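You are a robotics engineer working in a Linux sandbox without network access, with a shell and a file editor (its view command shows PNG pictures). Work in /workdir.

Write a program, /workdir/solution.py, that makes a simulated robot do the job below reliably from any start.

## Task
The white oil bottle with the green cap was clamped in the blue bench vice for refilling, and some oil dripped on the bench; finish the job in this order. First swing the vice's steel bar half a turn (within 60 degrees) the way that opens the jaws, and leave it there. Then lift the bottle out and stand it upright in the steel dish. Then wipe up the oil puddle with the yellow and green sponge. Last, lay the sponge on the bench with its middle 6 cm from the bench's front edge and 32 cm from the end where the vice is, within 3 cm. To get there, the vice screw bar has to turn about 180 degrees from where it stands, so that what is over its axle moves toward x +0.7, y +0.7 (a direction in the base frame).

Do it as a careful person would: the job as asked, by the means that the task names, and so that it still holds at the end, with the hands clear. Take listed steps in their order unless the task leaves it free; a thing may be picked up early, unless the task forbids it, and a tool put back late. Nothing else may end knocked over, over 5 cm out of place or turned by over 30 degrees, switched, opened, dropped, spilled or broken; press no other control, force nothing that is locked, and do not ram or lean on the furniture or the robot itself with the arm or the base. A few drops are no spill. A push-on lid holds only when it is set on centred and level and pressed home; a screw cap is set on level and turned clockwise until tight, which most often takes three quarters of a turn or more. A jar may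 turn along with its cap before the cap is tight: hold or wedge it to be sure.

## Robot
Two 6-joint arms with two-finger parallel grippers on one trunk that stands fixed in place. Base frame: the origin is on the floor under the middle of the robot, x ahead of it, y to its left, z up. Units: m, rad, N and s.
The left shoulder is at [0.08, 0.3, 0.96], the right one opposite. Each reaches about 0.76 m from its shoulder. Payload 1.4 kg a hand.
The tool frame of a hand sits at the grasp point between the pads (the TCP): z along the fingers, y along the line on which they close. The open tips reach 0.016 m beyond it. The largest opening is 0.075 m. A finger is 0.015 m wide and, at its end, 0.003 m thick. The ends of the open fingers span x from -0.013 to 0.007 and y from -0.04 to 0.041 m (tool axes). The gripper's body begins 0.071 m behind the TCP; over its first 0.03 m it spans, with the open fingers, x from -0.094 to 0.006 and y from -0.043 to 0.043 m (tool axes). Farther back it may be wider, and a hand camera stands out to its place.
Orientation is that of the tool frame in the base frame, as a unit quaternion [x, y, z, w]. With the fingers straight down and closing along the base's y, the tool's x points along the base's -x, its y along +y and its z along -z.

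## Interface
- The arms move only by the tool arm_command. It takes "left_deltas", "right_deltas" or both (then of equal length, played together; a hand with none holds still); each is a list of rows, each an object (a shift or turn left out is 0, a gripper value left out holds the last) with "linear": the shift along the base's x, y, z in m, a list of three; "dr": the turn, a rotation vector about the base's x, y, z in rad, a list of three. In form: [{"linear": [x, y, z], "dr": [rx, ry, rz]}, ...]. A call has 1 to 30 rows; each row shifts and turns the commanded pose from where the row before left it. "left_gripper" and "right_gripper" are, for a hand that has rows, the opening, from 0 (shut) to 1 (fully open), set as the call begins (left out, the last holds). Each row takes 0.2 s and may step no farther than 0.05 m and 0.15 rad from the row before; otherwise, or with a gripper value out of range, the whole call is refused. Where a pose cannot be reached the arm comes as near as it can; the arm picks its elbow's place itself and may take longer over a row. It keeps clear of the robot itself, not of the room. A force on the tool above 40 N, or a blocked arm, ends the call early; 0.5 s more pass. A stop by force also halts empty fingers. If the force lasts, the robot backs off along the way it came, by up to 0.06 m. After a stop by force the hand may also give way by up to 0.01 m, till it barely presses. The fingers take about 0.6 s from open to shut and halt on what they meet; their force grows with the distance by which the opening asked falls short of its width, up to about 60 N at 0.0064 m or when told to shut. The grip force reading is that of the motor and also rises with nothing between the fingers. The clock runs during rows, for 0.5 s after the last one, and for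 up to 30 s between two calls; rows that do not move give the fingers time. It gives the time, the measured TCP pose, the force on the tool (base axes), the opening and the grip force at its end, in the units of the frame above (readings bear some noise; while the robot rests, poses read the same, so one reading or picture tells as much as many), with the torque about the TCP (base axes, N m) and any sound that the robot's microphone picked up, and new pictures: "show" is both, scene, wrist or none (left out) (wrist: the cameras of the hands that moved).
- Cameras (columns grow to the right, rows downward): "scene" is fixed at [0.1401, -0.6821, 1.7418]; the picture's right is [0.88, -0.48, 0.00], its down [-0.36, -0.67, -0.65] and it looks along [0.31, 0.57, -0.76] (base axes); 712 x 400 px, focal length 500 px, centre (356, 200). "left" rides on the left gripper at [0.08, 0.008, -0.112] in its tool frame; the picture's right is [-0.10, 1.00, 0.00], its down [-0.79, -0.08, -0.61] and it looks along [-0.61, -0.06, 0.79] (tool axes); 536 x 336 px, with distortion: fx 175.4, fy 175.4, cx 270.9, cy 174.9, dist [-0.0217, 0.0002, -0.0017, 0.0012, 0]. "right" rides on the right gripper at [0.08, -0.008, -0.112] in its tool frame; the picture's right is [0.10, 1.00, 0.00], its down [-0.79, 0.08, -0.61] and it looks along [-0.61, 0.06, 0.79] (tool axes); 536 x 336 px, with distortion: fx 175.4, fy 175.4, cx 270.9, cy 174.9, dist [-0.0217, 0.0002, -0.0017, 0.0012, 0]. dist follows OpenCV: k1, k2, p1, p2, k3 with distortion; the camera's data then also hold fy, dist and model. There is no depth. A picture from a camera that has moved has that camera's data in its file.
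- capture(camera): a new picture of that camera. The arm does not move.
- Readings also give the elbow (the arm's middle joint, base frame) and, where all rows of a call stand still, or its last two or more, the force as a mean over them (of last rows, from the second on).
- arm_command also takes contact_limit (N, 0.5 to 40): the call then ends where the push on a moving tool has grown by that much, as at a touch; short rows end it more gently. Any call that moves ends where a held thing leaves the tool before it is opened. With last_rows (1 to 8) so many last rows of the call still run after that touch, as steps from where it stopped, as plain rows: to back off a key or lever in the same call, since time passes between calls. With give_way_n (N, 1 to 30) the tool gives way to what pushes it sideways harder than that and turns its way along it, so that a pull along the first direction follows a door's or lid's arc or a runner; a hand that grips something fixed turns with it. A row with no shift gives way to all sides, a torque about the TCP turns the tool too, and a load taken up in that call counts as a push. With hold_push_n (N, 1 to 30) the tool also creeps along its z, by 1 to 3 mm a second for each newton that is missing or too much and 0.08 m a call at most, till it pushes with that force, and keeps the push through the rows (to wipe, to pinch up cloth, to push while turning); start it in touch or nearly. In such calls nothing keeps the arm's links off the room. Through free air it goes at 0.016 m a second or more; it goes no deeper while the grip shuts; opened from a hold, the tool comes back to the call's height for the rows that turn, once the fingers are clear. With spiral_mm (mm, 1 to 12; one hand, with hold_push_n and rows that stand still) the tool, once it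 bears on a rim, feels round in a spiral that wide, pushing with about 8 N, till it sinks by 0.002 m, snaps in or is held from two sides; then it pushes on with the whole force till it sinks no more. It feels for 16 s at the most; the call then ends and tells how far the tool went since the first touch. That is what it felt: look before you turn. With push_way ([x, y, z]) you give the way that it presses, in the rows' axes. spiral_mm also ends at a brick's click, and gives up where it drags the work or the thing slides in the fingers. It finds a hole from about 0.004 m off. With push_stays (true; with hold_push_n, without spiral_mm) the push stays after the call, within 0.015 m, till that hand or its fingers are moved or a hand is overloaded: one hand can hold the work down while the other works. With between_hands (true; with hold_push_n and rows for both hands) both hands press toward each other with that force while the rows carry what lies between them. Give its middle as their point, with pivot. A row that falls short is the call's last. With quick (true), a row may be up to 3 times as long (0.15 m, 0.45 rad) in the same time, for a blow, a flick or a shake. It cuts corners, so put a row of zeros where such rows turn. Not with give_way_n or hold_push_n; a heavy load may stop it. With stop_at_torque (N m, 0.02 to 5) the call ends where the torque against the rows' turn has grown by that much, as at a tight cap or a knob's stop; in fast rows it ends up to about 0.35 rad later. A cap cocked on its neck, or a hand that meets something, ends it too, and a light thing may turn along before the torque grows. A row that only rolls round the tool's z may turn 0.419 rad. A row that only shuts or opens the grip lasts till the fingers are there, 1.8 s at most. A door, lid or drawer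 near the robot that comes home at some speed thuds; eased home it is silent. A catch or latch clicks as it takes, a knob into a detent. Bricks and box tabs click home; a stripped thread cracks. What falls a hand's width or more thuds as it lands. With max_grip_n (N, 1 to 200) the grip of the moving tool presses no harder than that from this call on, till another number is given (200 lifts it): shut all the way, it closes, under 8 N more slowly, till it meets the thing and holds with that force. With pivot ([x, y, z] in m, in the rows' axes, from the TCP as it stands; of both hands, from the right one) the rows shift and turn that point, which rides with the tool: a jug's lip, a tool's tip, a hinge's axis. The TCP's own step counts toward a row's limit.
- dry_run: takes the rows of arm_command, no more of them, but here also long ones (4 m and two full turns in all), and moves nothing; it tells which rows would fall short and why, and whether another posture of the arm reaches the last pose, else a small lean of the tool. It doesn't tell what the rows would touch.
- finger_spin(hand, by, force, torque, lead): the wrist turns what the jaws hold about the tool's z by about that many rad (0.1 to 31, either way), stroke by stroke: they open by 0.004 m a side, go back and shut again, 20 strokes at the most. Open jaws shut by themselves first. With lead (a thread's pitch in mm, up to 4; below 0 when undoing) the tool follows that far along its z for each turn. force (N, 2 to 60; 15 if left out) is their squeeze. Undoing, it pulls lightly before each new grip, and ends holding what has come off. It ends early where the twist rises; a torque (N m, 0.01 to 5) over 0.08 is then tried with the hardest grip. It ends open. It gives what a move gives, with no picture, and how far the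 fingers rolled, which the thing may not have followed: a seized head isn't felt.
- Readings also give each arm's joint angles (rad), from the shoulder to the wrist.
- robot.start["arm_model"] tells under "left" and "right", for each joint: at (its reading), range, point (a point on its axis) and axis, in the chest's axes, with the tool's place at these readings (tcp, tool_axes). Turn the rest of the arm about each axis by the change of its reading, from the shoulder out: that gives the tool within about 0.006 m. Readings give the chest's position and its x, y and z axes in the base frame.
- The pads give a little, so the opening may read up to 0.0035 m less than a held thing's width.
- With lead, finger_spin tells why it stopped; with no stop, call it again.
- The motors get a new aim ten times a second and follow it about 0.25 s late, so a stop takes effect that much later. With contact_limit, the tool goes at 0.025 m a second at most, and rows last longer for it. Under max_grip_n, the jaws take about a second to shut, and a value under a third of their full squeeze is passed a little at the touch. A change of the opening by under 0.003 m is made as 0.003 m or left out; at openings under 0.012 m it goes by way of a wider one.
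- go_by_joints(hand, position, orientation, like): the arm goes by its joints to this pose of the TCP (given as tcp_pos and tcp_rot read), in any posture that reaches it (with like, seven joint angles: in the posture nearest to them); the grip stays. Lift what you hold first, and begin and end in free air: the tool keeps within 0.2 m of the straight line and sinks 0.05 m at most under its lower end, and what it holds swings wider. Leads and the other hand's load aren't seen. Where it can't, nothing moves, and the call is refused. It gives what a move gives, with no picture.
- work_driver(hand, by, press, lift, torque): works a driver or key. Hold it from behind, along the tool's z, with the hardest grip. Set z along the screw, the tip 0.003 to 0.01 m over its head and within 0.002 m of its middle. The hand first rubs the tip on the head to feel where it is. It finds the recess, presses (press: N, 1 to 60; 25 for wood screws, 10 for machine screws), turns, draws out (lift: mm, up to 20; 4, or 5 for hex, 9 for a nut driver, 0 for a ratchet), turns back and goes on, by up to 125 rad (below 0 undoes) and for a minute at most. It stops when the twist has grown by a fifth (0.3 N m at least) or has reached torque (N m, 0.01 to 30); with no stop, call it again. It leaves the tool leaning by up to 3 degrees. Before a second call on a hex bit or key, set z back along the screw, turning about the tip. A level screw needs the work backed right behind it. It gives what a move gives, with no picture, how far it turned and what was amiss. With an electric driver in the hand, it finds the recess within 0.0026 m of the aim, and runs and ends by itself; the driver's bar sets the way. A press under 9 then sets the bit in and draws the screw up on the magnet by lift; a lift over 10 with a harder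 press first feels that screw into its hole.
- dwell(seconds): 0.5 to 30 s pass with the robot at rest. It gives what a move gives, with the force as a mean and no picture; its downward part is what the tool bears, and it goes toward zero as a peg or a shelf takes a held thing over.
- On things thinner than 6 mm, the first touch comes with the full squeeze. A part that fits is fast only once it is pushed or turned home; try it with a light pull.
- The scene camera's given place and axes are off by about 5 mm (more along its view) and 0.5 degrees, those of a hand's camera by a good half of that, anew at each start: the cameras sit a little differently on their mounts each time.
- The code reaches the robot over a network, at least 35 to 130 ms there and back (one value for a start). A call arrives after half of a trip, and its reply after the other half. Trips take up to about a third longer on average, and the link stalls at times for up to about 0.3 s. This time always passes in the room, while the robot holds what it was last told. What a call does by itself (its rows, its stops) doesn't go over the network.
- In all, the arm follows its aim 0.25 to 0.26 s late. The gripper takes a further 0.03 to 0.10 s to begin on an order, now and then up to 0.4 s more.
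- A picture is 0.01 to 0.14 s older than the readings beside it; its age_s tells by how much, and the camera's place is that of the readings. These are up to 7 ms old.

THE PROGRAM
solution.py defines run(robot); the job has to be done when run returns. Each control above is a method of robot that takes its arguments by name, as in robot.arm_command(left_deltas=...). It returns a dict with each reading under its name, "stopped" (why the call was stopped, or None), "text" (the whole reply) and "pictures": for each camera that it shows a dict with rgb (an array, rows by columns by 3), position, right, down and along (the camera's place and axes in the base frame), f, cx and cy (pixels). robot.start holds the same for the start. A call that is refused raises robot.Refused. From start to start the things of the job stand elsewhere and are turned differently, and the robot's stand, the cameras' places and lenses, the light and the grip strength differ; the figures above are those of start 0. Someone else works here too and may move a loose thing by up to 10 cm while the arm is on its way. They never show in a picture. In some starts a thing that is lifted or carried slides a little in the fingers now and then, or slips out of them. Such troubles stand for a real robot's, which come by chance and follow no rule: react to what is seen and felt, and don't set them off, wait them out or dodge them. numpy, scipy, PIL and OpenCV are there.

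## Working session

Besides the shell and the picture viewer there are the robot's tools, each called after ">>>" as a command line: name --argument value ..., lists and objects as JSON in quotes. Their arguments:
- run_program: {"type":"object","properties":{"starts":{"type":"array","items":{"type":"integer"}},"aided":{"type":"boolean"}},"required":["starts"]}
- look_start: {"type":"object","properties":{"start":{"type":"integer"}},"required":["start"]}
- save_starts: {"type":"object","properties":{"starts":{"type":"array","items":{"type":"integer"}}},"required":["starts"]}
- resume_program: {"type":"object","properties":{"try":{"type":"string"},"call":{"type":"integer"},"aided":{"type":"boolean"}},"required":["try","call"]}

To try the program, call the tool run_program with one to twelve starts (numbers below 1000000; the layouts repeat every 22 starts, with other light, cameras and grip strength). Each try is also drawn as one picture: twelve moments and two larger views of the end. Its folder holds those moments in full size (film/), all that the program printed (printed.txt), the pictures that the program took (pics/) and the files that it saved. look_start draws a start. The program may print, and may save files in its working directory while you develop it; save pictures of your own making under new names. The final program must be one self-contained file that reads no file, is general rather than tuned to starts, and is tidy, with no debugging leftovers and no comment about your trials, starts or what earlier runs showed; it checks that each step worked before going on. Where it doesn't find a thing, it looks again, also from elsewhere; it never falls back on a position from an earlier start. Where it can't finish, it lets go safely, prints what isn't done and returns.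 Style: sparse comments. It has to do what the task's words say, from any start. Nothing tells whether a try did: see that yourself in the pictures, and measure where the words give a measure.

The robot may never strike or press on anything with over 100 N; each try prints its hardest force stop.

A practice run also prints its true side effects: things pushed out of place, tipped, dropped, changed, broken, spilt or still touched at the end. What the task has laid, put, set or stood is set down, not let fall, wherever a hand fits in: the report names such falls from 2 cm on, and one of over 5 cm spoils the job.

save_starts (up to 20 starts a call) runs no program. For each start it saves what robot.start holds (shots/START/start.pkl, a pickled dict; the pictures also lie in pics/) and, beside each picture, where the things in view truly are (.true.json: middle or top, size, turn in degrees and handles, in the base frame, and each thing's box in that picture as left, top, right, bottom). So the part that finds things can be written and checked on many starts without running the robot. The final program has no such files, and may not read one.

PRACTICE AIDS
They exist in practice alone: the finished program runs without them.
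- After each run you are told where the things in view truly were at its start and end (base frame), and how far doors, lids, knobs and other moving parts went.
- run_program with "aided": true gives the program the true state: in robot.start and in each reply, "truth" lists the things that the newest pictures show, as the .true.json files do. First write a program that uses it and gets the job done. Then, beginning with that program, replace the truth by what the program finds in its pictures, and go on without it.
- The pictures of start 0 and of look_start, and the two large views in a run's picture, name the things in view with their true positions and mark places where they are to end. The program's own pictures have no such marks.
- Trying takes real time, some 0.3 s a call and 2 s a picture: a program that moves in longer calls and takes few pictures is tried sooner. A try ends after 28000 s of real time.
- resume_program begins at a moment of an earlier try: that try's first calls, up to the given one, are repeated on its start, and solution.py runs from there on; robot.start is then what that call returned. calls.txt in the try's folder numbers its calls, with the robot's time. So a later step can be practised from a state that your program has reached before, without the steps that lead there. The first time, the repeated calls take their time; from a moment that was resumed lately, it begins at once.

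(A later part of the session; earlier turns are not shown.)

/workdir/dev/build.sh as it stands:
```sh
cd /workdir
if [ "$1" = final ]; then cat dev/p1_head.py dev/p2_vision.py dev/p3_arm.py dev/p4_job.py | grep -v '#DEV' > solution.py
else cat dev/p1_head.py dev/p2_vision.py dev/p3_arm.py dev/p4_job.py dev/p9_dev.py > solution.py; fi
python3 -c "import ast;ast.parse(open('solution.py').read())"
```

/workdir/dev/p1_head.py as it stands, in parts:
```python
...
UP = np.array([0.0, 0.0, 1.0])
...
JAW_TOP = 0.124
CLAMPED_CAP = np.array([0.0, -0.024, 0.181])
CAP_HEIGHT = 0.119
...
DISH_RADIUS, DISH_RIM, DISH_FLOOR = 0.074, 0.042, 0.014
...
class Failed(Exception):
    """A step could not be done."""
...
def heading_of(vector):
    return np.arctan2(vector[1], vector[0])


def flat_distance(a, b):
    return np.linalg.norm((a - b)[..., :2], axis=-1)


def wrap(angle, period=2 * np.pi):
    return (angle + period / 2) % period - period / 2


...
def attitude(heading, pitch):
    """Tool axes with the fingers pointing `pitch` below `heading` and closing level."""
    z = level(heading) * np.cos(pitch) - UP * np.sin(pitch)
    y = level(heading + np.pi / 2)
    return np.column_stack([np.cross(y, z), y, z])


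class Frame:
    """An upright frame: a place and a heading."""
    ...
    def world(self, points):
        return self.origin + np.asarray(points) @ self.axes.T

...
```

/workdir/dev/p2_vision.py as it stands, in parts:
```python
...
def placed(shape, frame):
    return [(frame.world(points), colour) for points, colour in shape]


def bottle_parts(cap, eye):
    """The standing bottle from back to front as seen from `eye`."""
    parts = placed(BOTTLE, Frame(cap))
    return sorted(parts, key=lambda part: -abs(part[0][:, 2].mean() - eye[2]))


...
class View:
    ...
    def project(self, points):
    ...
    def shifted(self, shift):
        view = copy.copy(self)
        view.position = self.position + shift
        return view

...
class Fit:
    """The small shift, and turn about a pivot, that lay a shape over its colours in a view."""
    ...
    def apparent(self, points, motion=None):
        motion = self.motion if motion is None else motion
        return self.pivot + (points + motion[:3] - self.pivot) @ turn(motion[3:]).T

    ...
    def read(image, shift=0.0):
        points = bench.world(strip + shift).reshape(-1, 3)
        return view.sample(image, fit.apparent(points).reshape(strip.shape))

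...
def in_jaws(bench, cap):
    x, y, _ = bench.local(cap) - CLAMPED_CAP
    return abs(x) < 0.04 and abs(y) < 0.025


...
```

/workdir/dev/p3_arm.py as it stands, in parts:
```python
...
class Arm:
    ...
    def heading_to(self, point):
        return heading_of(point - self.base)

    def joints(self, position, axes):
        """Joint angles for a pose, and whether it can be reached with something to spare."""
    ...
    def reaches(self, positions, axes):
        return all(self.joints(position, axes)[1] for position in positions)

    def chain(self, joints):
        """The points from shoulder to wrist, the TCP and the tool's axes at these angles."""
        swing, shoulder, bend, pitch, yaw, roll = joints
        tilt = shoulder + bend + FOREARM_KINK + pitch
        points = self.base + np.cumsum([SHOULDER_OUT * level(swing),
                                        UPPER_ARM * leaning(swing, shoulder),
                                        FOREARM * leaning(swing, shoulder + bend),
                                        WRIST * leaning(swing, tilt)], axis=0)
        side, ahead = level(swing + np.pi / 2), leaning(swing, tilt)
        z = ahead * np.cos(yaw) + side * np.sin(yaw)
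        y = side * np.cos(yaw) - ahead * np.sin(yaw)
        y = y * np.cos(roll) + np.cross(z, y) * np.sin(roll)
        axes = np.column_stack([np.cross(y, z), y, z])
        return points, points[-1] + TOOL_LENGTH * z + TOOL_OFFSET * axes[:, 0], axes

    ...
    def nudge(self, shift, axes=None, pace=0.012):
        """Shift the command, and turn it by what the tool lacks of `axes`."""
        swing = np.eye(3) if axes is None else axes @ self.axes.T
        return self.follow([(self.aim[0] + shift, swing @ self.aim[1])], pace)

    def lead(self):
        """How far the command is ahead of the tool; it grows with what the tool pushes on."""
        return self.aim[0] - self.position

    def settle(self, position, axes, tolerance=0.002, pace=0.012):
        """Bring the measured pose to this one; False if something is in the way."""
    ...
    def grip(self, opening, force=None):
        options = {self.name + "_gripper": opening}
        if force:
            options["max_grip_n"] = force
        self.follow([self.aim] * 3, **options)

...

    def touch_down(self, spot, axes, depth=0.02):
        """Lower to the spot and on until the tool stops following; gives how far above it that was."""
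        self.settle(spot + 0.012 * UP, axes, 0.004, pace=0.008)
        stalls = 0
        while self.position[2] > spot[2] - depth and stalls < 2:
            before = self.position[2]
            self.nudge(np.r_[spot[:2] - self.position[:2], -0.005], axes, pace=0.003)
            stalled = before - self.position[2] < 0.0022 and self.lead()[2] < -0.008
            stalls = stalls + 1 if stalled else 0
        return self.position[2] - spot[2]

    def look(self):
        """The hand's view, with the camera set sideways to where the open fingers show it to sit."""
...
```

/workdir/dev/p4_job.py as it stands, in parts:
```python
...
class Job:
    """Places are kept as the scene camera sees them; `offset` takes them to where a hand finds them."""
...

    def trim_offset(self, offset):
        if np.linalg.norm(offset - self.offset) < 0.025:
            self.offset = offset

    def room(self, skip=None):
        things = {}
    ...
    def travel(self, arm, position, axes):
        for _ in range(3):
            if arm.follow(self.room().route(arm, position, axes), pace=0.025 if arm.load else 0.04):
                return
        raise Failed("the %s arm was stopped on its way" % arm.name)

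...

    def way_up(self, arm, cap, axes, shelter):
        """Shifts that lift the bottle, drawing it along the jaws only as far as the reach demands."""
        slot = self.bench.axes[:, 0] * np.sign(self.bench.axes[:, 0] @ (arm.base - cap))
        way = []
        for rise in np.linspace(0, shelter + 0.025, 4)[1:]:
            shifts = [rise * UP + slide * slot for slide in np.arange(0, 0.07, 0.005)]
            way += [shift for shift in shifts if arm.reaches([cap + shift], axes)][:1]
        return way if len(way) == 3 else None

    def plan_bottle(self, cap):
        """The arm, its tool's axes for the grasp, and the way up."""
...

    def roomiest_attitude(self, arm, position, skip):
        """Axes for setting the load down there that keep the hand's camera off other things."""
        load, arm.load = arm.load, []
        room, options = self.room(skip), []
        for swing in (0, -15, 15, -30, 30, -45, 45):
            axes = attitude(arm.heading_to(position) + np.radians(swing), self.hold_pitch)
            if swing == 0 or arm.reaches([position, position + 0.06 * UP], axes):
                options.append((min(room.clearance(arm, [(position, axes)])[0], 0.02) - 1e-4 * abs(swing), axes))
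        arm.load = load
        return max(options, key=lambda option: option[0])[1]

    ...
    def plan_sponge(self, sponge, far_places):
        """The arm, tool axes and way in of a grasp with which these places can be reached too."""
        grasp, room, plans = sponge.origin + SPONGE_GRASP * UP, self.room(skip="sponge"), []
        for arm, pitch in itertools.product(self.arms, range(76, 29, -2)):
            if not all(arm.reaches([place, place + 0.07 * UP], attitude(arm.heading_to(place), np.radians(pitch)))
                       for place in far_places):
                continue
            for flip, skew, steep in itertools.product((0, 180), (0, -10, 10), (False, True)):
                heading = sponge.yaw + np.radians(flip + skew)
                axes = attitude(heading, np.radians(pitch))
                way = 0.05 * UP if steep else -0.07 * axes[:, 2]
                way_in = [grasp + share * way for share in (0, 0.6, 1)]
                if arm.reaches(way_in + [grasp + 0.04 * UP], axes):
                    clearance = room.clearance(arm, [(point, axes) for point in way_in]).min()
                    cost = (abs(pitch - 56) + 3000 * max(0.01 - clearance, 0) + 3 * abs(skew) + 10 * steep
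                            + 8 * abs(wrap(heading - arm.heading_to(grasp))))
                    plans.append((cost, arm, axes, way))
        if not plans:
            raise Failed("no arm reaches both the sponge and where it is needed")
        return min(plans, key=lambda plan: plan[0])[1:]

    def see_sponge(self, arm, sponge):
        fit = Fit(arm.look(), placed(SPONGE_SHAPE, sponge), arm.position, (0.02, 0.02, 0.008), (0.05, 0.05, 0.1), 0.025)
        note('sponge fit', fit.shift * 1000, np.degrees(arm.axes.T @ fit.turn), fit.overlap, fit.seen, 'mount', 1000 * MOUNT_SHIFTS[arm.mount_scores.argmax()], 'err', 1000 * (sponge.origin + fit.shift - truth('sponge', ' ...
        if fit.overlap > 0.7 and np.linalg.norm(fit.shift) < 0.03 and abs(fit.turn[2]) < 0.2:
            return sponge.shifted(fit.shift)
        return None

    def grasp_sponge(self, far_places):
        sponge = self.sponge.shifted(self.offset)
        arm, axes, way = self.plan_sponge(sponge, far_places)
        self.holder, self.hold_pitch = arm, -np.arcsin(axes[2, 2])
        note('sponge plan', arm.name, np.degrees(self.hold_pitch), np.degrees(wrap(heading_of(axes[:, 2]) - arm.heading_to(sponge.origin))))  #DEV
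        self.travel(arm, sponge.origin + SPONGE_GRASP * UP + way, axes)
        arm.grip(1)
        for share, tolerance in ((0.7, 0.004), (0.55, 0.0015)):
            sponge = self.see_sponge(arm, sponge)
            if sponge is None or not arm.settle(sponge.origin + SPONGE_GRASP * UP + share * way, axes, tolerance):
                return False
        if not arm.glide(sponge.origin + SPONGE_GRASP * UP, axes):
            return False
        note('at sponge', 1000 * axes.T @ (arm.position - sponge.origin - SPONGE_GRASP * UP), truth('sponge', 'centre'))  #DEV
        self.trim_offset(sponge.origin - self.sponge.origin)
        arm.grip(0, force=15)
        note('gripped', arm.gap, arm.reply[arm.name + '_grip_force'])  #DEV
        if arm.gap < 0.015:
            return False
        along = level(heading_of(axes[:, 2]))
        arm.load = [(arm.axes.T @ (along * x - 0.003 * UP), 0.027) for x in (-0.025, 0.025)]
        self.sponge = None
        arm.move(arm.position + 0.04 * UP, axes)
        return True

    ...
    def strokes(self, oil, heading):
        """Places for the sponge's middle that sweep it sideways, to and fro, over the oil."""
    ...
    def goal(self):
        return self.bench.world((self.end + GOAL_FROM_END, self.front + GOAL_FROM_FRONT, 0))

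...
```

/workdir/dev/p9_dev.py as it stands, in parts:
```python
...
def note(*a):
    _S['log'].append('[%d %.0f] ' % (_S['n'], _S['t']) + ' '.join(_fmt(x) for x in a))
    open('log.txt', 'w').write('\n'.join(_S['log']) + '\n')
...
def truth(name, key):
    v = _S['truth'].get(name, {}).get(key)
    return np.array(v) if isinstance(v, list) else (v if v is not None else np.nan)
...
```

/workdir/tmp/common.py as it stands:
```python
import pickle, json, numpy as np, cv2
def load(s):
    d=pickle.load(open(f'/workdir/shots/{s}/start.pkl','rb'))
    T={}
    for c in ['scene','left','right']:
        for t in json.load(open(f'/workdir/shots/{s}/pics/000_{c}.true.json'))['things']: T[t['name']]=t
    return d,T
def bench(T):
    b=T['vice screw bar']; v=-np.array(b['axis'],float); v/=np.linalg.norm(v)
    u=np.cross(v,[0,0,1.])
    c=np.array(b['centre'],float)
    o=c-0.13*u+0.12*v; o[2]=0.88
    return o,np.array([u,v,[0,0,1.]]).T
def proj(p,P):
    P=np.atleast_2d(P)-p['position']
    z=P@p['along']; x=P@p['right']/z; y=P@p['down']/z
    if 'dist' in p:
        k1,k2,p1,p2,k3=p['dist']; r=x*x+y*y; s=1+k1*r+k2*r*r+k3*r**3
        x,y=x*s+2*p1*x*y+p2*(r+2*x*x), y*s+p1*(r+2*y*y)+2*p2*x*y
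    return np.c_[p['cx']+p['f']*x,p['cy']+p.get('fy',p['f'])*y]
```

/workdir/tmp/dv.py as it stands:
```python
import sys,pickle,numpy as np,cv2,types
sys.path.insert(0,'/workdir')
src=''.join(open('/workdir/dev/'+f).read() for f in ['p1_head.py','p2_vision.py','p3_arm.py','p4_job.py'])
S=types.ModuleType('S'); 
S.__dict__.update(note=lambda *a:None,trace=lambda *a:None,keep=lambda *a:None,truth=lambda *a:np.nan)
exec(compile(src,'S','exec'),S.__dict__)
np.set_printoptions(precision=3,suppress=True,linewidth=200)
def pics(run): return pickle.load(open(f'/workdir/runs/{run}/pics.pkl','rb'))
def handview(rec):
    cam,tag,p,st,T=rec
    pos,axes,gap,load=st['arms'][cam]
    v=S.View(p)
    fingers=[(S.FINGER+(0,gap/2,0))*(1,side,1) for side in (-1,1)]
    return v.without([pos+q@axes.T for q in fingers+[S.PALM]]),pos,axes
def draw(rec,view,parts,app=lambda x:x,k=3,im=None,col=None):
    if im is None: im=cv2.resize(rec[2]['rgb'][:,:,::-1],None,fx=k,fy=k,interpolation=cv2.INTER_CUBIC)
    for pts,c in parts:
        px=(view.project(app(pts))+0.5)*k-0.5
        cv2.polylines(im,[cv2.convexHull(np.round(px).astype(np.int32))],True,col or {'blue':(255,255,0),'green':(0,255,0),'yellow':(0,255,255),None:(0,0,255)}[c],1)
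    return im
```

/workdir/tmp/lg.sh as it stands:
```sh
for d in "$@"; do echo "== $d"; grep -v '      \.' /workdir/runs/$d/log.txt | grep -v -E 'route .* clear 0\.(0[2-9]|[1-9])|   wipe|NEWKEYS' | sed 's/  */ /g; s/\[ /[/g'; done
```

```bash
cd /workdir && python3 - <<'E'
def sub(f,a,b,n=1):
    s=open(f).read(); assert s.count(a)>=1,(f,a); assert n!=1 or s.count(a)==1,(f,a,s.count(a)); open(f,'w').write(s.replace(a,b))
A='dev/p3_arm.py'; J='dev/p4_job.py'
sub(A,'''    def chain(self, joints):''','''    def strain(self, position, axes):
        """How much straighter the elbow is there than it should be to steer well."""
        return max(0.6 - self.joints(position, axes)[0][2], 0)

    def chain(self, joints):''')
sub(A,"def touch_down(self, spot, axes, depth=0.02):","def touch_down(self, spot, axes, depth=0.03):")
s=open(J).read()
i=s.index('    def way_up(self'); j=s.index('    def roomiest_attitude')
s=s[:i]+'''    def plan_bottle(self, cap, arms, headings=None):
        """The arm and its tool's axes for a grasp from the side."""
        dish = self.dish + self.offset + (DISH_FLOOR + CAP_HEIGHT) * UP
        room, plans = self.room(skip="bottle"), []
        for arm, pitch in itertools.product(arms, np.radians(range(20, -7, -2))):
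            if not arm.reaches([dish, dish + 0.06 * UP], attitude(arm.heading_to(dish), pitch)):
                continue
            for heading in headings or arm.heading_to(cap) + np.radians([0, -20, 20]):
                axes = attitude(heading, pitch)
                clearance = room.clearance(arm, [(cap - back * axes[:, 2], axes) for back in (0, 0.04, 0.08)])
                cost = (70 * arm.strain(cap + 0.015 * UP, axes) + 2000 * max(0.015 - clearance.min(), 0)
                        + 12 * abs(heading - arm.heading_to(cap)) + 80 * max(0.09 - pitch, 0) - 17 * pitch)
                if arm.reaches([cap - 0.006 * axes[:, 2]], axes):
                    plans.append((cost, arm, axes))
        if not plans:
            raise Failed("no arm reaches both the bottle and the dish")
        return min(plans, key=lambda plan: plan[0])[1:]

    def see_cap(self, arm, cap):
        view = arm.look()
        fit = Fit(view, bottle_parts(cap, view.position), arm.position, [0.015] * 3, (0.03, 0.03, 0.005), 0.03)
        note('cap fit', fit.shift * 1000, np.degrees(arm.axes.T @ fit.turn), fit.overlap, fit.seen, 'err', 1000 * (cap + fit.shift - truth('lid', 'centre')))  #DEV
        return cap + fit.shift if fit.overlap > 0.6 and np.linalg.norm(fit.shift) < 0.05 else None

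    def lift_bottle(self, cap, axes, shelter):
        """Lift it by `shelter` and more, drawing it along the jaws as far as the reach demands."""
        arm = self.holder
        slot = self.bench.axes[:, 0] * np.sign(self.bench.axes[:, 0] @ (arm.base - cap))
        for rise in np.linspace(0, shelter + 0.03, 5)[[1, 2, 3, 4, 4, 4]]:
            options = [cap + rise * UP + slide * slot for slide in np.linspace(0, 0.9 * rise, 10)]
            target = min(options, key=lambda option: arm.strain(option + 0.015 * UP, axes))
            if not arm.nudge(target - arm.position, axes, pace=0.007) or np.linalg.norm(arm.lead()) > 0.04:
                break
            note('lift', 1000 * (arm.position - cap), 'lead', 1000 * arm.lead(), arm.reply[arm.name + '_joint angles'][3], arm.gap, truth('silicone oil bottle', 'centre'))  #DEV
            if arm.position[2] > cap[2] + shelter + 0.02:
                return True
        arm.settle(cap, axes, 0.005, pace=0.007)
        return False

    def pick_bottle(self):
        """Take the bottle by its cap and lift it clear; False if that did not work."""
        cap = self.cap + self.offset
        shelter = JAW_TOP + CAP_HEIGHT - CLAMPED_CAP[2] if in_jaws(self.bench, self.cap) else DISH_RIM
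        arm, axes = self.plan_bottle(cap, self.arms)
        self.holder = arm
        over_jaws = (0.04 + 0.1 * axes[2, 2]) * UP
        self.travel(arm, cap - 0.08 * axes[:, 2] + over_jaws, axes)
        arm.grip(1)
        for back, above in ((0.05, over_jaws), (0.025, 0 * UP)):
            cap = self.see_cap(arm, cap)
            if cap is None:
                return False
            _, axes = self.plan_bottle(cap, [arm], [heading_of(axes[:, 2])])
            note('bottle plan', arm.name, np.degrees(-np.arcsin(axes[2, 2])), np.degrees(heading_of(axes[:, 2]) - arm.heading_to(cap)), 'strain', arm.strain(cap, axes))  #DEV
            if not arm.settle(cap - back * axes[:, 2] + above, axes, 0.005):
                return False
        if not arm.settle(cap, axes):
            return False
        arm.grip(0, force=35)
        note('gripped', arm.gap, arm.reply[arm.name + '_grip_force'], 1000 * (arm.position - cap))  #DEV
        if not 0.018 < arm.gap < 0.03:
            return False
        self.offset, self.hold_pitch = cap - self.cap, -np.arcsin(axes[2, 2])
        arm.load = [(arm.axes.T @ (-depth * UP), 0.026) for depth in (0.045, 0.07, 0.097)]
        if not self.lift_bottle(cap, axes, shelter):
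            return False
        self.cap = None
        return True

'''+s[j:]
open(J,'w').write(s)
sub(J,'''    def trim_offset(self, offset):
        if np.linalg.norm(offset - self.offset) < 0.025:
            self.offset = offset

''','')
sub(J,'''        self.trim_offset(sponge.origin - self.sponge.origin)
''','''        if flat_distance(sponge.origin - self.sponge.origin, self.offset) < 0.025:
            self.offset = sponge.origin - self.sponge.origin
''')
sub(J,"(0.02, 0.02, 0.008), (0.05","(0.02, 0.02, 0.015), (0.05")
sub(J,"np.linalg.norm(fit.shift) < 0.03 and abs","np.linalg.norm(fit.shift) < 0.04 and abs")
E
sh dev/build.sh; cd tmp; cat > t4.py <<'E'
from dv import *
from common import load,bench as tb
class R: pass
for s in range(22):
    d,T=load(s); o,B=tb(T); true=S.Frame(o+0.13*B[:,0],S.heading_of(B[:,0]))
    r=R(); r.start=d; job=S.Job(r); job.bench=true; job.end=-0.13
    cap=np.array(T['silicone oil bottle']['centre'])+0.057*S.UP; dish=np.array(T['steel parts dish']['centre']); dish[2]=0.88
    co=np.array(T['sponge']['corners']); ee=max([co[1]-co[0],co[2]-co[1]],key=lambda x:np.linalg.norm(x[:2]))
    sp=S.Frame(np.r_[T['sponge']['centre'][:2],0.88],S.heading_of(ee))
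    job.cap=cap; job.dish=dish; job.sponge=sp; out=[]
    for off in ((0,0,0),(0.008,0.005,0.028)):
        job.offset=np.array(off); job.cap=cap
        arm,axes=job.plan_bottle(cap+off,job.arms); pitch=-np.degrees(np.arcsin(axes[2,2])); job.holder=arm; job.hold_pitch=np.radians(pitch)
        job.cap=None; c=dish+off+0.133*S.UP
        ra=job.roomiest_attitude(arm,c,None); cl=job.room().clearance(arm,[(c,ra)])
        out.append(f"{arm.name[0]} p{pitch:.0f} sw{np.degrees(S.heading_of(axes[:,2])-arm.heading_to(cap)):.0f} strain {arm.strain(cap+off,axes):.2f} dish sw{np.degrees(S.heading_of(ra[:,2])-arm.heading_to(c)):.0f} cl {cl[0]:.3f} st {arm.strain(c+0.06*S.UP,ra):.2f}")
    job.offset=np.array((0.005,0.003,0.015)); job.cap=dish+0.133*S.UP; off=job.offset
    oil=true.world([(x,y,0) for x in np.linspace(0.14,0.23,9) for y in np.linspace(0.03,0.108,9) if np.hypot(x-0.185,y-0.069)<0.046])
    far=[p+off for p in job.strokes(oil,arm.heading_to(oil.mean(0)))+[job.goal()]]
    a2,ax2,w2=job.plan_sponge(sp.shifted(off),far); p2=-np.arcsin(ax2[2,2])
    print(s,' | '.join(out),'| sponge',a2.name[0],round(np.degrees(p2)),'strain %.2f'%max(a2.strain(p+0.065*S.UP,S.attitude(a2.heading_to(p),p2)) for p in far))
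E
python3 t4.py
```

```text
0 r p16 sw-0 strain 0.00 dish sw0 cl 0.037 st 0.00 | r p10 sw0 strain 0.00 dish sw0 cl 0.024 st 0.00 | sponge r 56 strain 0.11
1 r p12 sw0 strain 0.00 dish sw0 cl 0.028 st 0.00 | r p6 sw0 strain 0.00 dish sw-30 cl 0.025 st 0.00 | sponge r 52 strain 0.18
2 r p20 sw20 strain 0.00 dish sw0 cl 0.041 st 0.00 | r p20 sw20 strain 0.00 dish sw-0 cl 0.041 st 0.00 | sponge r 52 strain 0.13
3 r p20 sw-0 strain 0.00 dish sw-0 cl 0.041 st 0.00 | r p20 sw0 strain 0.00 dish sw-0 cl 0.041 st 0.00 | sponge r 56 strain 0.00
4 r p12 sw0 strain 0.00 dish sw0 cl 0.028 st 0.00 | r p6 sw0 strain 0.00 dish sw-15 cl 0.025 st 0.00 | sponge r 52 strain 0.18
5 r p16 sw-0 strain 0.00 dish sw0 cl 0.037 st 0.00 | r p10 sw0 strain 0.00 dish sw-0 cl 0.024 st 0.00 | sponge r 56 strain 0.11
6 r p12 sw0 strain 0.00 dish sw0 cl 0.028 st 0.00 | r p6 sw0 strain 0.00 dish sw15 cl 0.028 st 0.00 | sponge r 50 strain 0.12
7 r p16 sw0 strain 0.00 dish sw0 cl 0.037 st 0.00 | r p10 sw0 strain 0.00 dish sw-0 cl 0.024 st 0.00 | sponge r 56 strain 0.11
8 r p16 sw0 strain 0.00 dish sw0 cl 0.037 st 0.00 | r p10 sw0 strain 0.00 dish sw0 cl 0.024 st 0.00 | sponge r 56 strain 0.11
9 r p16 sw0 strain 0.00 dish sw0 cl 0.037 st 0.00 | r p10 sw0 strain 0.00 dish sw-0 cl 0.024 st 0.00 | sponge r 56 strain 0.14
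10 r p16 sw0 strain 0.00 dish sw0 cl 0.037 st 0.00 | r p10 sw0 strain 0.00 dish sw-0 cl 0.024 st 0.00 | sponge r 56 strain 0.14
11 r p2 sw0 strain 0.17 dish sw30 cl 0.023 st 0.00 | r p-6 sw0 strain 0.22 dish sw-30 cl 0.011 st 0.00 | sponge r 42 strain 0.10
12 r p20 sw0 strain 0.00 dish sw0 cl 0.041 st 0.00 | r p16 sw0 strain 0.00 dish sw-0 cl 0.037 st 0.00 | sponge r 56 strain 0.00
13 r p16 sw0 strain 0.00 dish sw0 cl 0.037 st 0.00 | r p10 sw0 strain 0.00 dish sw0 cl 0.024 st 0.00 | sponge r 56 strain 0.08
14 r p12 sw0 strain 0.00 dish sw0 cl 0.028 st 0.00 | r p6 sw0 strain 0.00 dish sw15 cl 0.021 st 0.00 | sponge r 52 strain 0.18
15 r p2 sw0 strain 0.00 dish sw15 cl 0.023 st 0.00 | r p-0 sw0 strain 0.14 dish sw0 cl 0.019 st 0.00 | sponge r 48 strain 0.21
16 r p20 sw-0 strain 0.00 dish sw-0 cl 0.041 st 0.00 | r p16 sw0 strain 0.00 dish sw0 cl 0.037 st 0.00 | sponge r 56 strain 0.00
17 r p16 sw-0 strain 0.00 dish sw0 cl 0.037 st 0.00 | r p10 sw0 strain 0.00 dish sw0 cl 0.024 st 0.00 | sponge r 56 strain 0.15
18 r p12 sw0 strain 0.00 dish sw0 cl 0.028 st 0.00 | r p6 sw0 strain 0.00 dish sw0 cl 0.027 st 0.00 | sponge r 52 strain 0.19
19 l p20 sw20 strain 0.00 dish sw0 cl 0.041 st 0.00 | l p20 sw20 strain 0.00 dish sw0 cl 0.041 st 0.00 | sponge l 56 strain 0.00
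20 r p12 sw0 strain 0.00 dish sw0 cl 0.028 st 0.00 | r p6 sw0 strain 0.00 dish sw0 cl 0.022 st 0.00 | sponge r 52 strain 0.18
21 r p2 sw0 strain 0.00 dish sw-15 cl 0.023 st 0.00 | r p-0 sw0 strain 0.14 dish sw-15 cl 0.020 st 0.00 | sponge r 48 strain 0.22
```

```bash
cd /workdir && python3 - <<'E'
def sub(f,a,b,n=1):
    s=open(f).read(); assert s.count(a)>=1,(f,a); assert n!=1 or s.count(a)==1,(f,a,s.count(a)); open(f,'w').write(s.replace(a,b))
J='dev/p4_job.py'
sub(J,'''            if not all(arm.reaches([place, place + 0.07 * UP], attitude(arm.heading_to(place), np.radians(pitch)))
                       for place in far_places):
                continue
''','''            poses = [(place + 0.07 * UP, attitude(arm.heading_to(place), np.radians(pitch))) for place in far_places]
            if not all(arm.reaches([position], axes) for position, axes in poses):
                continue
            strain = max(arm.strain(*pose) for pose in poses)
''')
sub(J,'''                            + 8 * abs(wrap(heading - arm.heading_to(grasp))))''','''                            + 8 * abs(wrap(heading - arm.heading_to(grasp))) + 50 * strain)''')
sub(J,"range(76, 29, -2)","range(76, 35, -2)")
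E
sh dev/build.sh; cd tmp; python3 t4.py | cut -d'|' -f3 | tr '\n' ';'
```

```text
 sponge r 54 strain 0.00; sponge r 48 strain 0.00; sponge r 50 strain 0.01; sponge r 56 strain 0.00; sponge r 48 strain 0.00; sponge r 54 strain 0.00; sponge r 48 strain 0.00; sponge r 54 strain 0.00; sponge r 54 strain 0.00; sponge r 52 strain 0.00; sponge r 52 strain 0.00; sponge r 40 strain 0.00; sponge r 56 strain 0.00; sponge r 54 strain 0.00; sponge r 48 strain 0.00; sponge r 44 strain 0.00; sponge r 56 strain 0.00; sponge r 52 strain 0.00; sponge r 48 strain 0.00; sponge l 56 strain 0.00; sponge r 48 strain 0.00; sponge r 44 strain 0.00;
```

>>> run_program --starts '[11,20,21,15]' --aided true

```text
start 11: the program ran to its end; ended at 184 s after 119 calls; force stops 0; side effects: none; picture: runs/013_start11/film.png
truly, at the start (base frame, m): vice screw bar middle [0.657, 0.078, 0.926], turned to 2880.0 degrees (shut 0.0, open 200.0); silicone oil bottle middle [0.729, 0.014, 1.004], turned -135.0 degrees; steel parts dish middle [0.658, -0.332, 0.901], turned -135.0 degrees; sponge middle [0.503, -0.309, 0.896]; side bench top top [0.437, -0.748, 0.88], turned -135.0 degrees; ink pad middle [0.336, -0.548, 0.888], turned -135.0 degrees; rubber stamp middle [0.226, -0.636, 0.919], turned -135.0 degrees; battery charger middle [0.58, -0.537, 0.904], turned -135.0 degrees; spare battery pack middle [0.594, -0.552, 0.927], turned -135.0 degrees; left side bench drawer middle [0.693, -0.379, 0.741], slid to 0.0 (shut 0.0, open 0.385); vice jaw middle [0.71, 0.025, 0.95], slid to 0.048 (shut 0.0, open 0.08); parts scale tare button middle [0.36, -0.721, 0.899], slid to -0.0 (shut 0.0, open 0.002)
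truly, at the end (base frame, m): vice screw bar middle [0.656, 0.08, 0.926], turned to 3048.5 degrees (shut 0.0, open 200.0); silicone oil bottle middle [0.657, -0.334, 0.955], turned -133.0 degrees; steel parts dish middle [0.658, -0.332, 0.901], turned -135.0 degrees; sponge middle [0.637, -0.173, 0.896]; side bench top top [0.437, -0.748, 0.88], turned -135.0 degrees; ink pad middle [0.336, -0.548, 0.888], turned -135.0 degrees; rubber stamp middle [0.226, -0.636, 0.919], turned -135.0 degrees; lid middle [0.657, -0.334, 1.012], turned -133.0 degrees; battery charger middle [0.58, -0.537, 0.904], turned -135.0 degrees; spare battery pack middle [0.594, -0.552, 0.927], turned -135.0 degrees; parts scale tare button middle [0.36, -0.721, 0.899], slid to -0.0 (shut 0.0, open 0.002)
truly, parts that move: vice screw bar turns from 0 (shut) to 200 (open) degrees: 2880 at the start, 2880 to 3048.5 on the way, 3048.5 at the end; left side bench drawer slides from 0 (shut) to 385 (open) mm: 0 at the start, 0 to 0 on the way, 0 at the end; vice jaw slides from 0 (shut) to 80 (open) mm: 48 at the start, 48 to 50.8 on the way, 50.8 at the end; parts scale tare button slides from 0 (shut) to 2 (open) mm: -0 at the start, -0 to -0 on the way, -0 at the end; second right small parts cabinet drawer slides from 0 (shut) to 125 (open) mm: 0 at the start, 0 to 0 on the way, 0 at the end; top right small parts cabinet drawer slides from 0 (shut) to 125 (open) mm: 0 at the start, 0 to 0 on the way, 0 at the end; third right small parts cabinet drawer slides from 0 (shut) to 125 (open) mm: 0 at the start, 0 to 0 on the way, 0 at the end; second third small parts cabinet drawer slides from 0 (shut) to 125 (open) mm: 0 at the start, 0 to 0 on the way, 0 at the end

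start 20: the program ran to its end; ended at 189 s after 124 calls; force stops 0; side effects: none; picture: runs/013_start20/film.png
truly, at the start (base frame, m): vice screw bar middle [0.622, 0.043, 0.926], turned to 2880.0 degrees (shut 0.0, open 200.0); silicone oil bottle middle [0.693, -0.021, 1.004], turned -135.0 degrees; steel parts dish middle [0.622, -0.368, 0.901], turned -135.0 degrees; sponge middle [0.426, -0.39, 0.896]; ink pad middle [0.3, -0.583, 0.888], turned -135.0 degrees; battery charger middle [0.544, -0.573, 0.904], turned -135.0 degrees; spare battery pack middle [0.559, -0.587, 0.927], turned -135.0 degrees; left side bench drawer middle [0.658, -0.414, 0.741], slid to 0.0 (shut 0.0, open 0.385); vice jaw middle [0.675, -0.01, 0.95], slid to 0.048 (shut 0.0, open 0.08)
truly, at the end (base frame, m): vice screw bar middle [0.62, 0.045, 0.926], turned to 3056.4 degrees (shut 0.0, open 200.0); silicone oil bottle middle [0.628, -0.357, 0.955], turned -166.0 degrees; steel parts dish middle [0.622, -0.368, 0.901], turned -135.0 degrees; sponge middle [0.612, -0.229, 0.896]; lid middle [0.628, -0.357, 1.012], turned -166.0 degrees; vice jaw middle [0.673, -0.008, 0.95], slid to 0.0509 (shut 0.0, open 0.08)
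truly, parts that move: vice screw bar turns from 0 (shut) to 200 (open) degrees: 2880 at the start, 2880 to 3056.4 on the way, 3056.4 at the end; left side bench drawer slides from 0 (shut) to 385 (open) mm: 0 at the start, 0 to 0 on the way, 0 at the end; vice jaw slides from 0 (shut) to 80 (open) mm: 48 at the start, 48 to 50.9 on the way, 50.9 at the end; second right small parts cabinet drawer slides from 0 (shut) to 125 (open) mm: 0 at the start, 0 to 0 on the way, 0 at the end; top right small parts cabinet drawer slides from 0 (shut) to 125 (open) mm: 0 at the start, 0 to 0 on the way, 0 at the end; third right small parts cabinet drawer slides from 0 (shut) to 125 (open) mm: 0 at the start, 0 to 0 on the way, 0 at the end; second third small parts cabinet drawer slides from 0 (shut) to 125 (open) mm: 0 at the start, 0 to 0 on the way, 0 at the end; top third small parts cabinet drawer slides from 0 (shut) to 125 (open) mm: 0 at the start, 0 to 0 on the way, 0 at the end

start 21: the program ran to its end; ended at 217 s after 145 calls; force stops 0; side effects: none; picture: runs/013_start21/film.png
truly, at the start (base frame, m): vice screw bar middle [0.622, 0.113, 0.926], turned to 2880.0 degrees (shut 0.0, open 200.0); silicone oil bottle middle [0.693, 0.049, 1.004], turned -135.0 degrees; steel parts dish middle [0.635, -0.298, 0.901], turned 141.0 degrees; sponge middle [0.472, -0.351, 0.896]; ink pad middle [0.3, -0.512, 0.888], turned -135.0 degrees; battery charger middle [0.544, -0.502, 0.904], turned -135.0 degrees; spare battery pack middle [0.559, -0.516, 0.927], turned -135.0 degrees; vice jaw middle [0.675, 0.06, 0.95], slid to 0.048 (shut 0.0, open 0.08); left side bench drawer middle [0.658, -0.343, 0.741], slid to 0.0 (shut 0.0,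 open 0.385); lid middle [0.693, 0.049, 1.061], turned -135.0 degrees; parts scale middle [0.424, -0.707, 0.889], turned -135.0 degrees
truly, at the end (base frame, m): vice screw bar middle [0.62, 0.115, 0.926], turned to 3050.6 degrees (shut 0.0, open 200.0); silicone oil bottle middle [0.639, -0.295, 0.955], turned -179.0 degrees; steel parts dish middle [0.635, -0.298, 0.901], turned 141.0 degrees; sponge middle [0.617, -0.151, 0.896]; lid middle [0.639, -0.295, 1.012], turned -179.0 degrees; ink pad middle [0.3, -0.512, 0.888], turned -135.0 degrees; battery charger middle [0.544, -0.502, 0.904], turned -135.0 degrees; spare battery pack middle [0.559, -0.516, 0.927], turned -135.0 degrees; rubber stamp middle [0.191, -0.601, 0.919], turned -135.0 degrees
truly, parts that move: vice screw bar turns from 0 (shut) to 200 (open) degrees: 2880 at the start, 2880 to 3050.6 on the way, 3050.6 at the end; vice jaw slides from 0 (shut) to 80 (open) mm: 48 at the start, 48 to 50.8 on the way, 50.8 at the end; left side bench drawer slides from 0 (shut) to 385 (open) mm: 0 at the start, 0 to 0 on the way, 0 at the end; second right small parts cabinet drawer slides from 0 (shut) to 125 (open) mm: 0 at the start, 0 to 0 on the way, 0 at the end; top right small parts cabinet drawer slides from 0 (shut) to 125 (open) mm: 0 at the start, 0 to 0 on the way, 0 at the end; third right small parts cabinet drawer slides from 0 (shut) to 125 (open) mm: 0 at the start, 0 to 0 on the way, 0 at the end; second third small parts cabinet drawer slides from 0 (shut) to 125 (open) mm: 0 at the start, 0 to 0 on the way, 0 at the end; top third small parts cabinet drawer slides from 0 (shut) to 125 (open) mm: 0 at the start, 0 to 0 on the way, 0 at the end

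start 15: the program ran to its end; ended at 202 s after 139 calls; force stops 0; side effects: none; picture: runs/013_start15/film.png
truly, at the start (base frame, m): vice screw bar middle [0.622, 0.113, 0.926], turned to 2880.0 degrees (shut 0.0, open 200.0); silicone oil bottle middle [0.693, 0.049, 1.004], turned -135.0 degrees; steel parts dish middle [0.625, -0.315, 0.901], turned -127.0 degrees; sponge middle [0.489, -0.235, 0.896]; side bench top top [0.402, -0.713, 0.88], turned -135.0 degrees; ink pad middle [0.3, -0.512, 0.888], turned -135.0 degrees; battery charger middle [0.544, -0.502, 0.904], turned -135.0 degrees; spare battery pack middle [0.559, -0.516, 0.927], turned -135.0 degrees; vice jaw middle [0.675, 0.06, 0.95], slid to 0.048 (shut 0.0, open 0.08); left side bench drawer middle [0.658, -0.343, 0.741], slid to 0.0 (shut 0.0, open 0.385); parts scale middle [0.424, -0.707, 0.889], turned -135.0 degrees; lid middle [0.693, 0.049, 1.061], turned -135.0 degrees
truly, at the end (base frame, m): vice screw bar middle [0.62, 0.115, 0.926], turned to 3047.8 degrees (shut 0.0, open 200.0); silicone oil bottle middle [0.627, -0.311, 0.955], turned -151.0 degrees; steel parts dish middle [0.625, -0.315, 0.901], turned -127.0 degrees; sponge middle [0.611, -0.145, 0.896]; side bench top top [0.402, -0.713, 0.88], turned -135.0 degrees; ink pad middle [0.3, -0.512, 0.888], turned -135.0 degrees; lid middle [0.627, -0.311, 1.012], turned -151.0 degrees; battery charger middle [0.544, -0.502, 0.904], turned -135.0 degrees; spare battery pack middle [0.559, -0.516, 0.927], turned -135.0 degrees; rubber stamp middle [0.191, -0.601, 0.919], turned -135.0 degrees; parts scale tare button middle [0.325, -0.685, 0.899], slid to -0.0 (shut 0.0, open 0.002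); parts scale middle [0.424, -0.707, 0.889], turned -135.0 degrees
truly, parts that move: vice screw bar turns from 0 (shut) to 200 (open) degrees: 2880 at the start, 2880 to 3047.8 on the way, 3047.8 at the end; vice jaw slides from 0 (shut) to 80 (open) mm: 48 at the start, 48 to 50.8 on the way, 50.8 at the end; left side bench drawer slides from 0 (shut) to 385 (open) mm: 0 at the start, 0 to 0 on the way, 0 at the end; second right small parts cabinet drawer slides from 0 (shut) to 125 (open) mm: 0 at the start, 0 to 0 on the way, 0 at the end; top right small parts cabinet drawer slides from 0 (shut) to 125 (open) mm: 0 at the start, 0 to 0 on the way, 0 at the end; third right small parts cabinet drawer slides from 0 (shut) to 125 (open) mm: 0 at the start, 0 to 0 on the way, 0 at the end; second third small parts cabinet drawer slides from 0 (shut) to 125 (open) mm: 0 at the start, 0 to 0 on the way, 0 at the end; top third small parts cabinet drawer slides from 0 (shut) to 125 (open) mm: 0 at the start, 0 to 0 on the way, 0 at the end
```

```bash
cd /workdir; for r in 013_start11 013_start20 013_start21; do echo == $r; sh tmp/lg.sh $r | sed -n '/turned 1/,$p' | grep -v -E 'find_bottle|^ \[|\] dish|\] bottle \[|over dish'; done
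```

```text
== 013_start11
[43 62] turned 171.000
[49 73] cap fit [10.3 -1.6 22.6] [-0.002 -1.191 -0.004] 0.868 1.000 err [12.1 7.6 11.9]
[49 73] bottle plan right -4.000 0.448 strain 0.274
[51 75] cap fit [-3.6 -1.6 0.8] [0.056 -0.285 -0.173] 0.884 1.000 err [8.5 6. 12.7]
[51 75] bottle plan right -2.000 0.441 strain 0.272
[54 81] gripped 0.021 30.600 [1.4 0.5 -5. ]
[55 82] lift [-11.5 -13.9 -3.4] lead [-2.4 -1.7 24.8] 0.771 0.021 [0.711 0.001 1.005]
[56 85] lift [-27.9 -28.1 47.5] lead [-3.8 -2.8 23.3] 0.873 0.021 [0.697 -0.012 1.055]
[57 86] lift [-43.5 -43.5 72.5] lead [-4.3 -3.1 19.8] 0.970 0.021 [0.682 -0.026 1.081]
[58 88] lift [-51.1 -51.7 89.4] lead [-5.3 -3.3 22.4] 0.974 0.021 [0.674 -0.034 1.098]
[68 104] touch -0.009 [-0. -0.001 -0.017]
[75 113] oil view 520 520 962 0
[75 113] oil 520 [0.137 0.033 0. ] [0.227 0.108 0. ]
[76 113] sponge [0.503 -0.315 0.88 ] err [7.4 4.2 12.7]
[76 113] sponge plan right 40.000 48.503
[79 119] sponge fit [12.2 0.5 -14.5] [-7.1 4.4 -1.2] 0.792 1.000 mount -0.500 err [19.6 4.6 -1.8]
[81 120] sponge fit [1.7 14. -1.6] [-9.3 12.1 -5.7] 0.812 1.000 mount -0.500 err [21.4 18.7 -3.4]
[88 127] at sponge [-1.539 0.211 0.432] [0.503 -0.309 0.896]
[89 132] gripped 0.030 9.600
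[90 133] route right 18 clear 0.019
[106 161] oil view 0 0 1077 2
[106 161] oil left 0
[114 175] touch [1.7 0.9 10.2] [-0.007 -0.002 -0.025]
[119 184] sponge [0.638 -0.178 0.88 ] err [22.7 19.4 -3.4]
[119 184] laid [-7.7 12.7 0. ]
== 013_start20
[44 63] turned 174.000
[50 73] cap fit [20.8 2.7 24. ] [0.3 3.6 -2.1] 0.749 1.000 err [5.6 4.5 34.6]
[50 73] bottle plan right 6.000 0.512 strain 0
[52 75] cap fit [-4.2 -2.9 -6.6] [0.4 2.7 -3.5] 0.808 1.000 err [1.4 1.7 28. ]
[52 75] bottle plan right 8.000 0.587 strain 0
[57 82] gripped 0.022 30.400 [0.485 -0.858 -0.363]
[58 84] lift [-5.1 -5.6 1.5] lead [-3. -4.1 14.5] 0.932 0.022 [0.685 -0.025 1.004]
[59 86] lift [-22.5 -23.3 38.1] lead [-3.4 -3.5 22.4] 0.967 0.022 [0.668 -0.043 1.041]
[60 88] lift [-34.3 -33.7 65.4] lead [-3.5 -3.7 25.9] 0.962 0.022 [0.657 -0.052 1.069]
[61 90] lift [-51.9 -51.6 98.8] lead [-4.1 -3.7 19.1] 1.007 0.022 [0.642 -0.069 1.102]
[72 106] touch -0.002 [-0.001 -0.001 -0.016]
[79 114] oil view 530 530 979 13
[79 114] oil 530 [0.137 0.027 0. ] [0.23 0.105 0. ]
[80 114] sponge [0.433 -0.399 0.88 ] err [1.9 6. 28. ]
[80 114] sponge plan right 48.000 68.340
[83 122] sponge fit [6.8 -20.5 -21.3] [-1.9 1.3 -4.6] 0.879 1.000 mount 0.000 err [8.7 -14.5 6.7]
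[86 124] sponge fit [-1.5 8. -5.3] [-1.4 1.5 -8. ] 0.819 1.000 mount 0.000 err [7.2 -6.5 1.4]
[94 131] at sponge [-0.793 0.264 0.394] [0.426 -0.39 0.896]
[95 136] gripped 0.036 9.000
[96 137] route right 26 clear 0.019
[111 166] oil view 0 0 1108 16
[111 166] oil left 0
[118 178] touch [1.1 0.8 10.8] [-0.004 -0.002 -0.019]
[123 186] sponge [0.619 -0.241 0.88 ] err [7.4 -8.9 1.4]
[123 186] laid [-0.3 -9.5 -0. ]
== 013_start21
[45 65] turned 147.000
[45 65] route left 7 clear 0.019
[53 75] pushed 144.000 177.000 175.530 lead [-3. 10.8 -23.3]
[56 80] vice fit [-1.4 -0.136 0.257] [1.7 -3. -0.4] 0.917 0.788 score 0.979
[56 80] bar angle 168.000 end -0.123 hub err [-5.9 4.9 9.3] TRUE 170.600
[56 80] turned 171.000
[62 90] cap fit [13.2 6.2 24. ] [-0.1 2.7 0.3] 0.863 1.000 err [4.1 12.2 33.3]
[62 90] bottle plan right -0.000 0.095 strain 0.163
[64 92] cap fit [-2.8 -1.3 -4.9] [0.2 3.1 1.4] 0.823 1.000 err [1.3 10.9 28.4]
[64 92] bottle plan right 2.000 0.073 strain 0.161
[72 103] gripped 0.021 32.900 [0.133 -1.241 1.692]
[73 105] lift [-11.8 -13.3 10.5] lead [-4.4 -1.9 24.3] 0.798 0.021 [0.677 0.038 1.013]
[74 107] lift [-28.8 -31.1 50. ] lead [-4.7 -0.3 20.3] 0.901 0.021 [0.662 0.022 1.052]
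[75 108] lift [-44.4 -41.8 69.6] lead [-3.8 -2.7 19.7] 0.983 0.021 [0.646 0.013 1.073]
[76 110] lift [-49.6 -51.2 85.5] lead [-5.9 -4. 26.2] 0.937 0.021 [0.639 0.004 1.089]
[86 126] touch -0.006 [-0.001 -0.001 -0.012]
[93 135] oil view 505 505 949 68
[93 135] oil 505 [0.143 0.03 0. ] [0.236 0.105 0. ]
[94 135] sponge [0.475 -0.334 0.88 ] err [-0.1 0.9 28.4]
[94 135] sponge plan right 44.000 19.121
[97 140] sponge fit [10.4 -2.4 -19.3] [1.835 0.134 -1.04 ] 0.859 1.000 mount 0.000 err [10.4 -1.5 9.1]
[99 142] sponge fit [3.3 4.6 -2.8] [1.5 0.9 -2.1] 0.764 1.000 mount 0.000 err [13.7 3.1 6.3]
[109 151] at sponge [-0.036 0.348 -0.288] [0.472 -0.351 0.896]
[110 155] gripped 0.033 10.000
[126 188] oil view 0 0 1049 88
[126 188] oil left 0
[139 206] touch [1.4 -0.1 11.5] [-0.003 -0.002 -0.015]
[144 214] sponge [0.621 -0.13 0.88 ] err [14.6 7.4 6.3]
[144 214] laid [2.6 -3.2 0. ]
```

View /workdir/runs/013_start11/film.png

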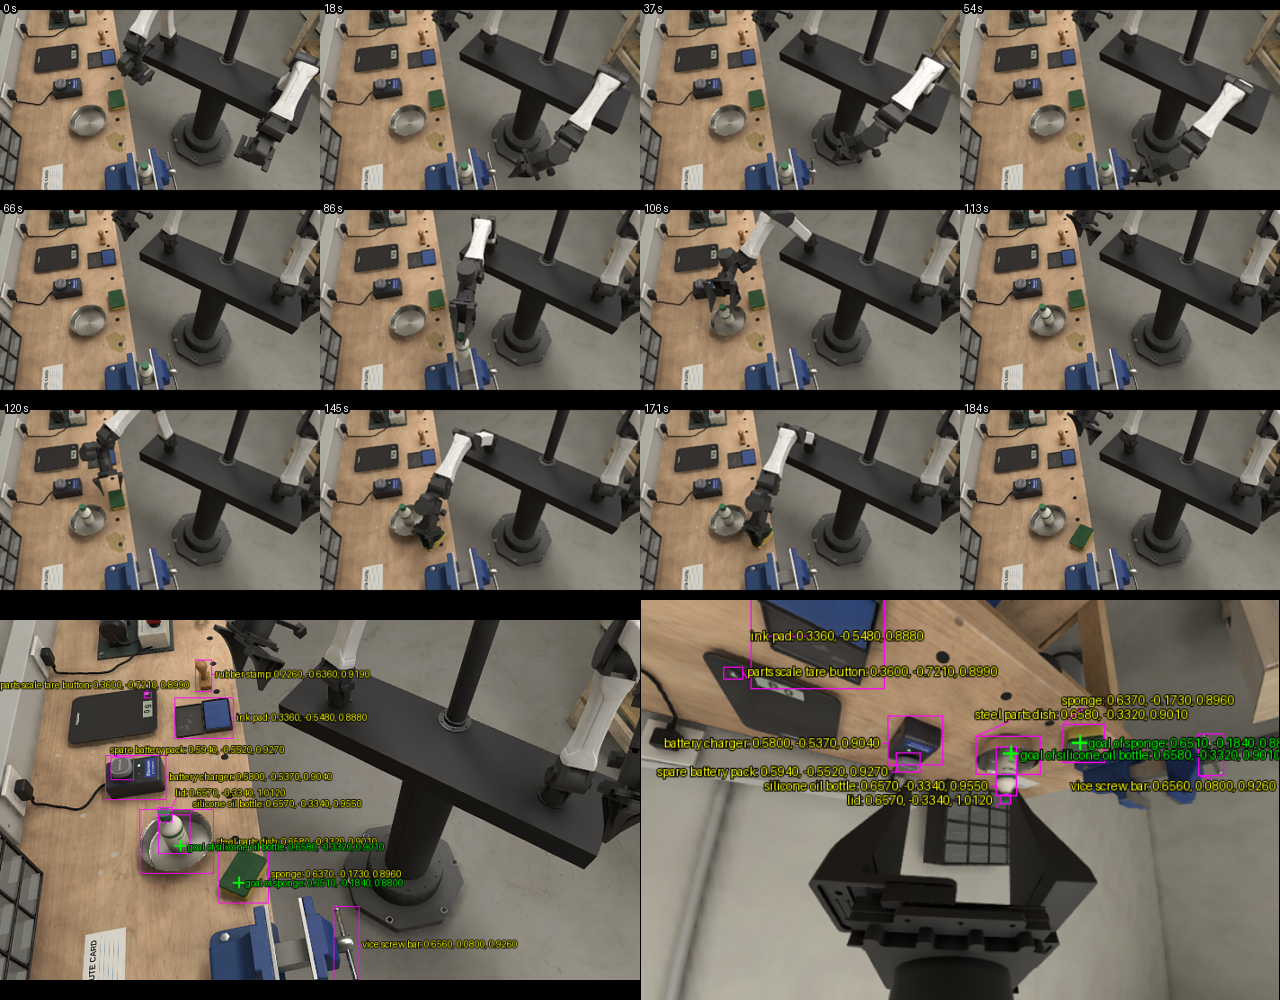

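```bash
cd /workdir/tmp && cat > t11.py <<'E'
from dv import *
ims=[]
for r in ('013_start11','013_start21','013_start20'):
    for rec in pics(r):
        if 'see_sponge' not in rec[1]: continue
        view,pos,axes=handview(rec); T=rec[4]['sponge']
        co=np.array(T['corners']); ee=max([co[1]-co[0],co[2]-co[1]],key=lambda x:np.linalg.norm(x[:2]))
        sp=S.Frame(np.r_[T['centre'][:2],0.88],rec[3]['job']['sponge'][1]); print(np.degrees(S.wrap(S.heading_of(ee)-sp.yaw,np.pi)))
        parts=S.placed(S.SPONGE_SHAPE,sp)
        fit=S.Fit(view,parts,pos,(0.02,0.02,0.015),(0.05,0.05,0.1),0.025)
        print(1000*fit.shift,np.degrees(axes.T@fit.turn),fit.overlap)
        im=draw(rec,view,parts,fit.apparent,k=3)
        m=cv2.resize((np.dstack([0*view.light,view.colours['green'],view.colours['yellow']])*255).astype(np.uint8),None,fx=3,fy=3)
        m=draw(rec,view,parts,fit.apparent,k=3,im=m,col=(255,255,255))
        c=(view.project(fit.apparent(sp.origin))*3).astype(int)
        sl=np.s_[max(c[1]-110,0):max(c[1]-110,0)+260,c[0]-175:c[0]+175]
        ims.append(np.hstack([im[sl][::-1,::-1],m[sl][::-1,::-1]]))
cv2.imwrite('v.png',np.vstack([np.hstack(ims[i:i+2]) for i in range(0,len(ims),2)]))
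E
python3 t11.py
```

```text
0.2525525687812135
[18.668  4.899 -1.717] [-5.885  4.212 -1.192] 0.79780036
0.2525525687812135
[21.621 18.153 -3.34 ] [-9.407 12.199 -5.958] 0.81291866
0.02501155882996236
[10.542 -2.737  9.079] [ 1.096  0.05  -0.729] 0.85931987
0.02501155882996236
[13.747  3.162  6.076] [ 1.738  0.503 -1.959] 0.76694804
0.4566055858477605
[  5.948 -12.705   5.475] [ 0.345  0.656 -5.346] 0.9004519
0.4566055858477605
[ 7.401 -6.361  1.288] [-1.397  1.545 -7.871] 0.8186696
```

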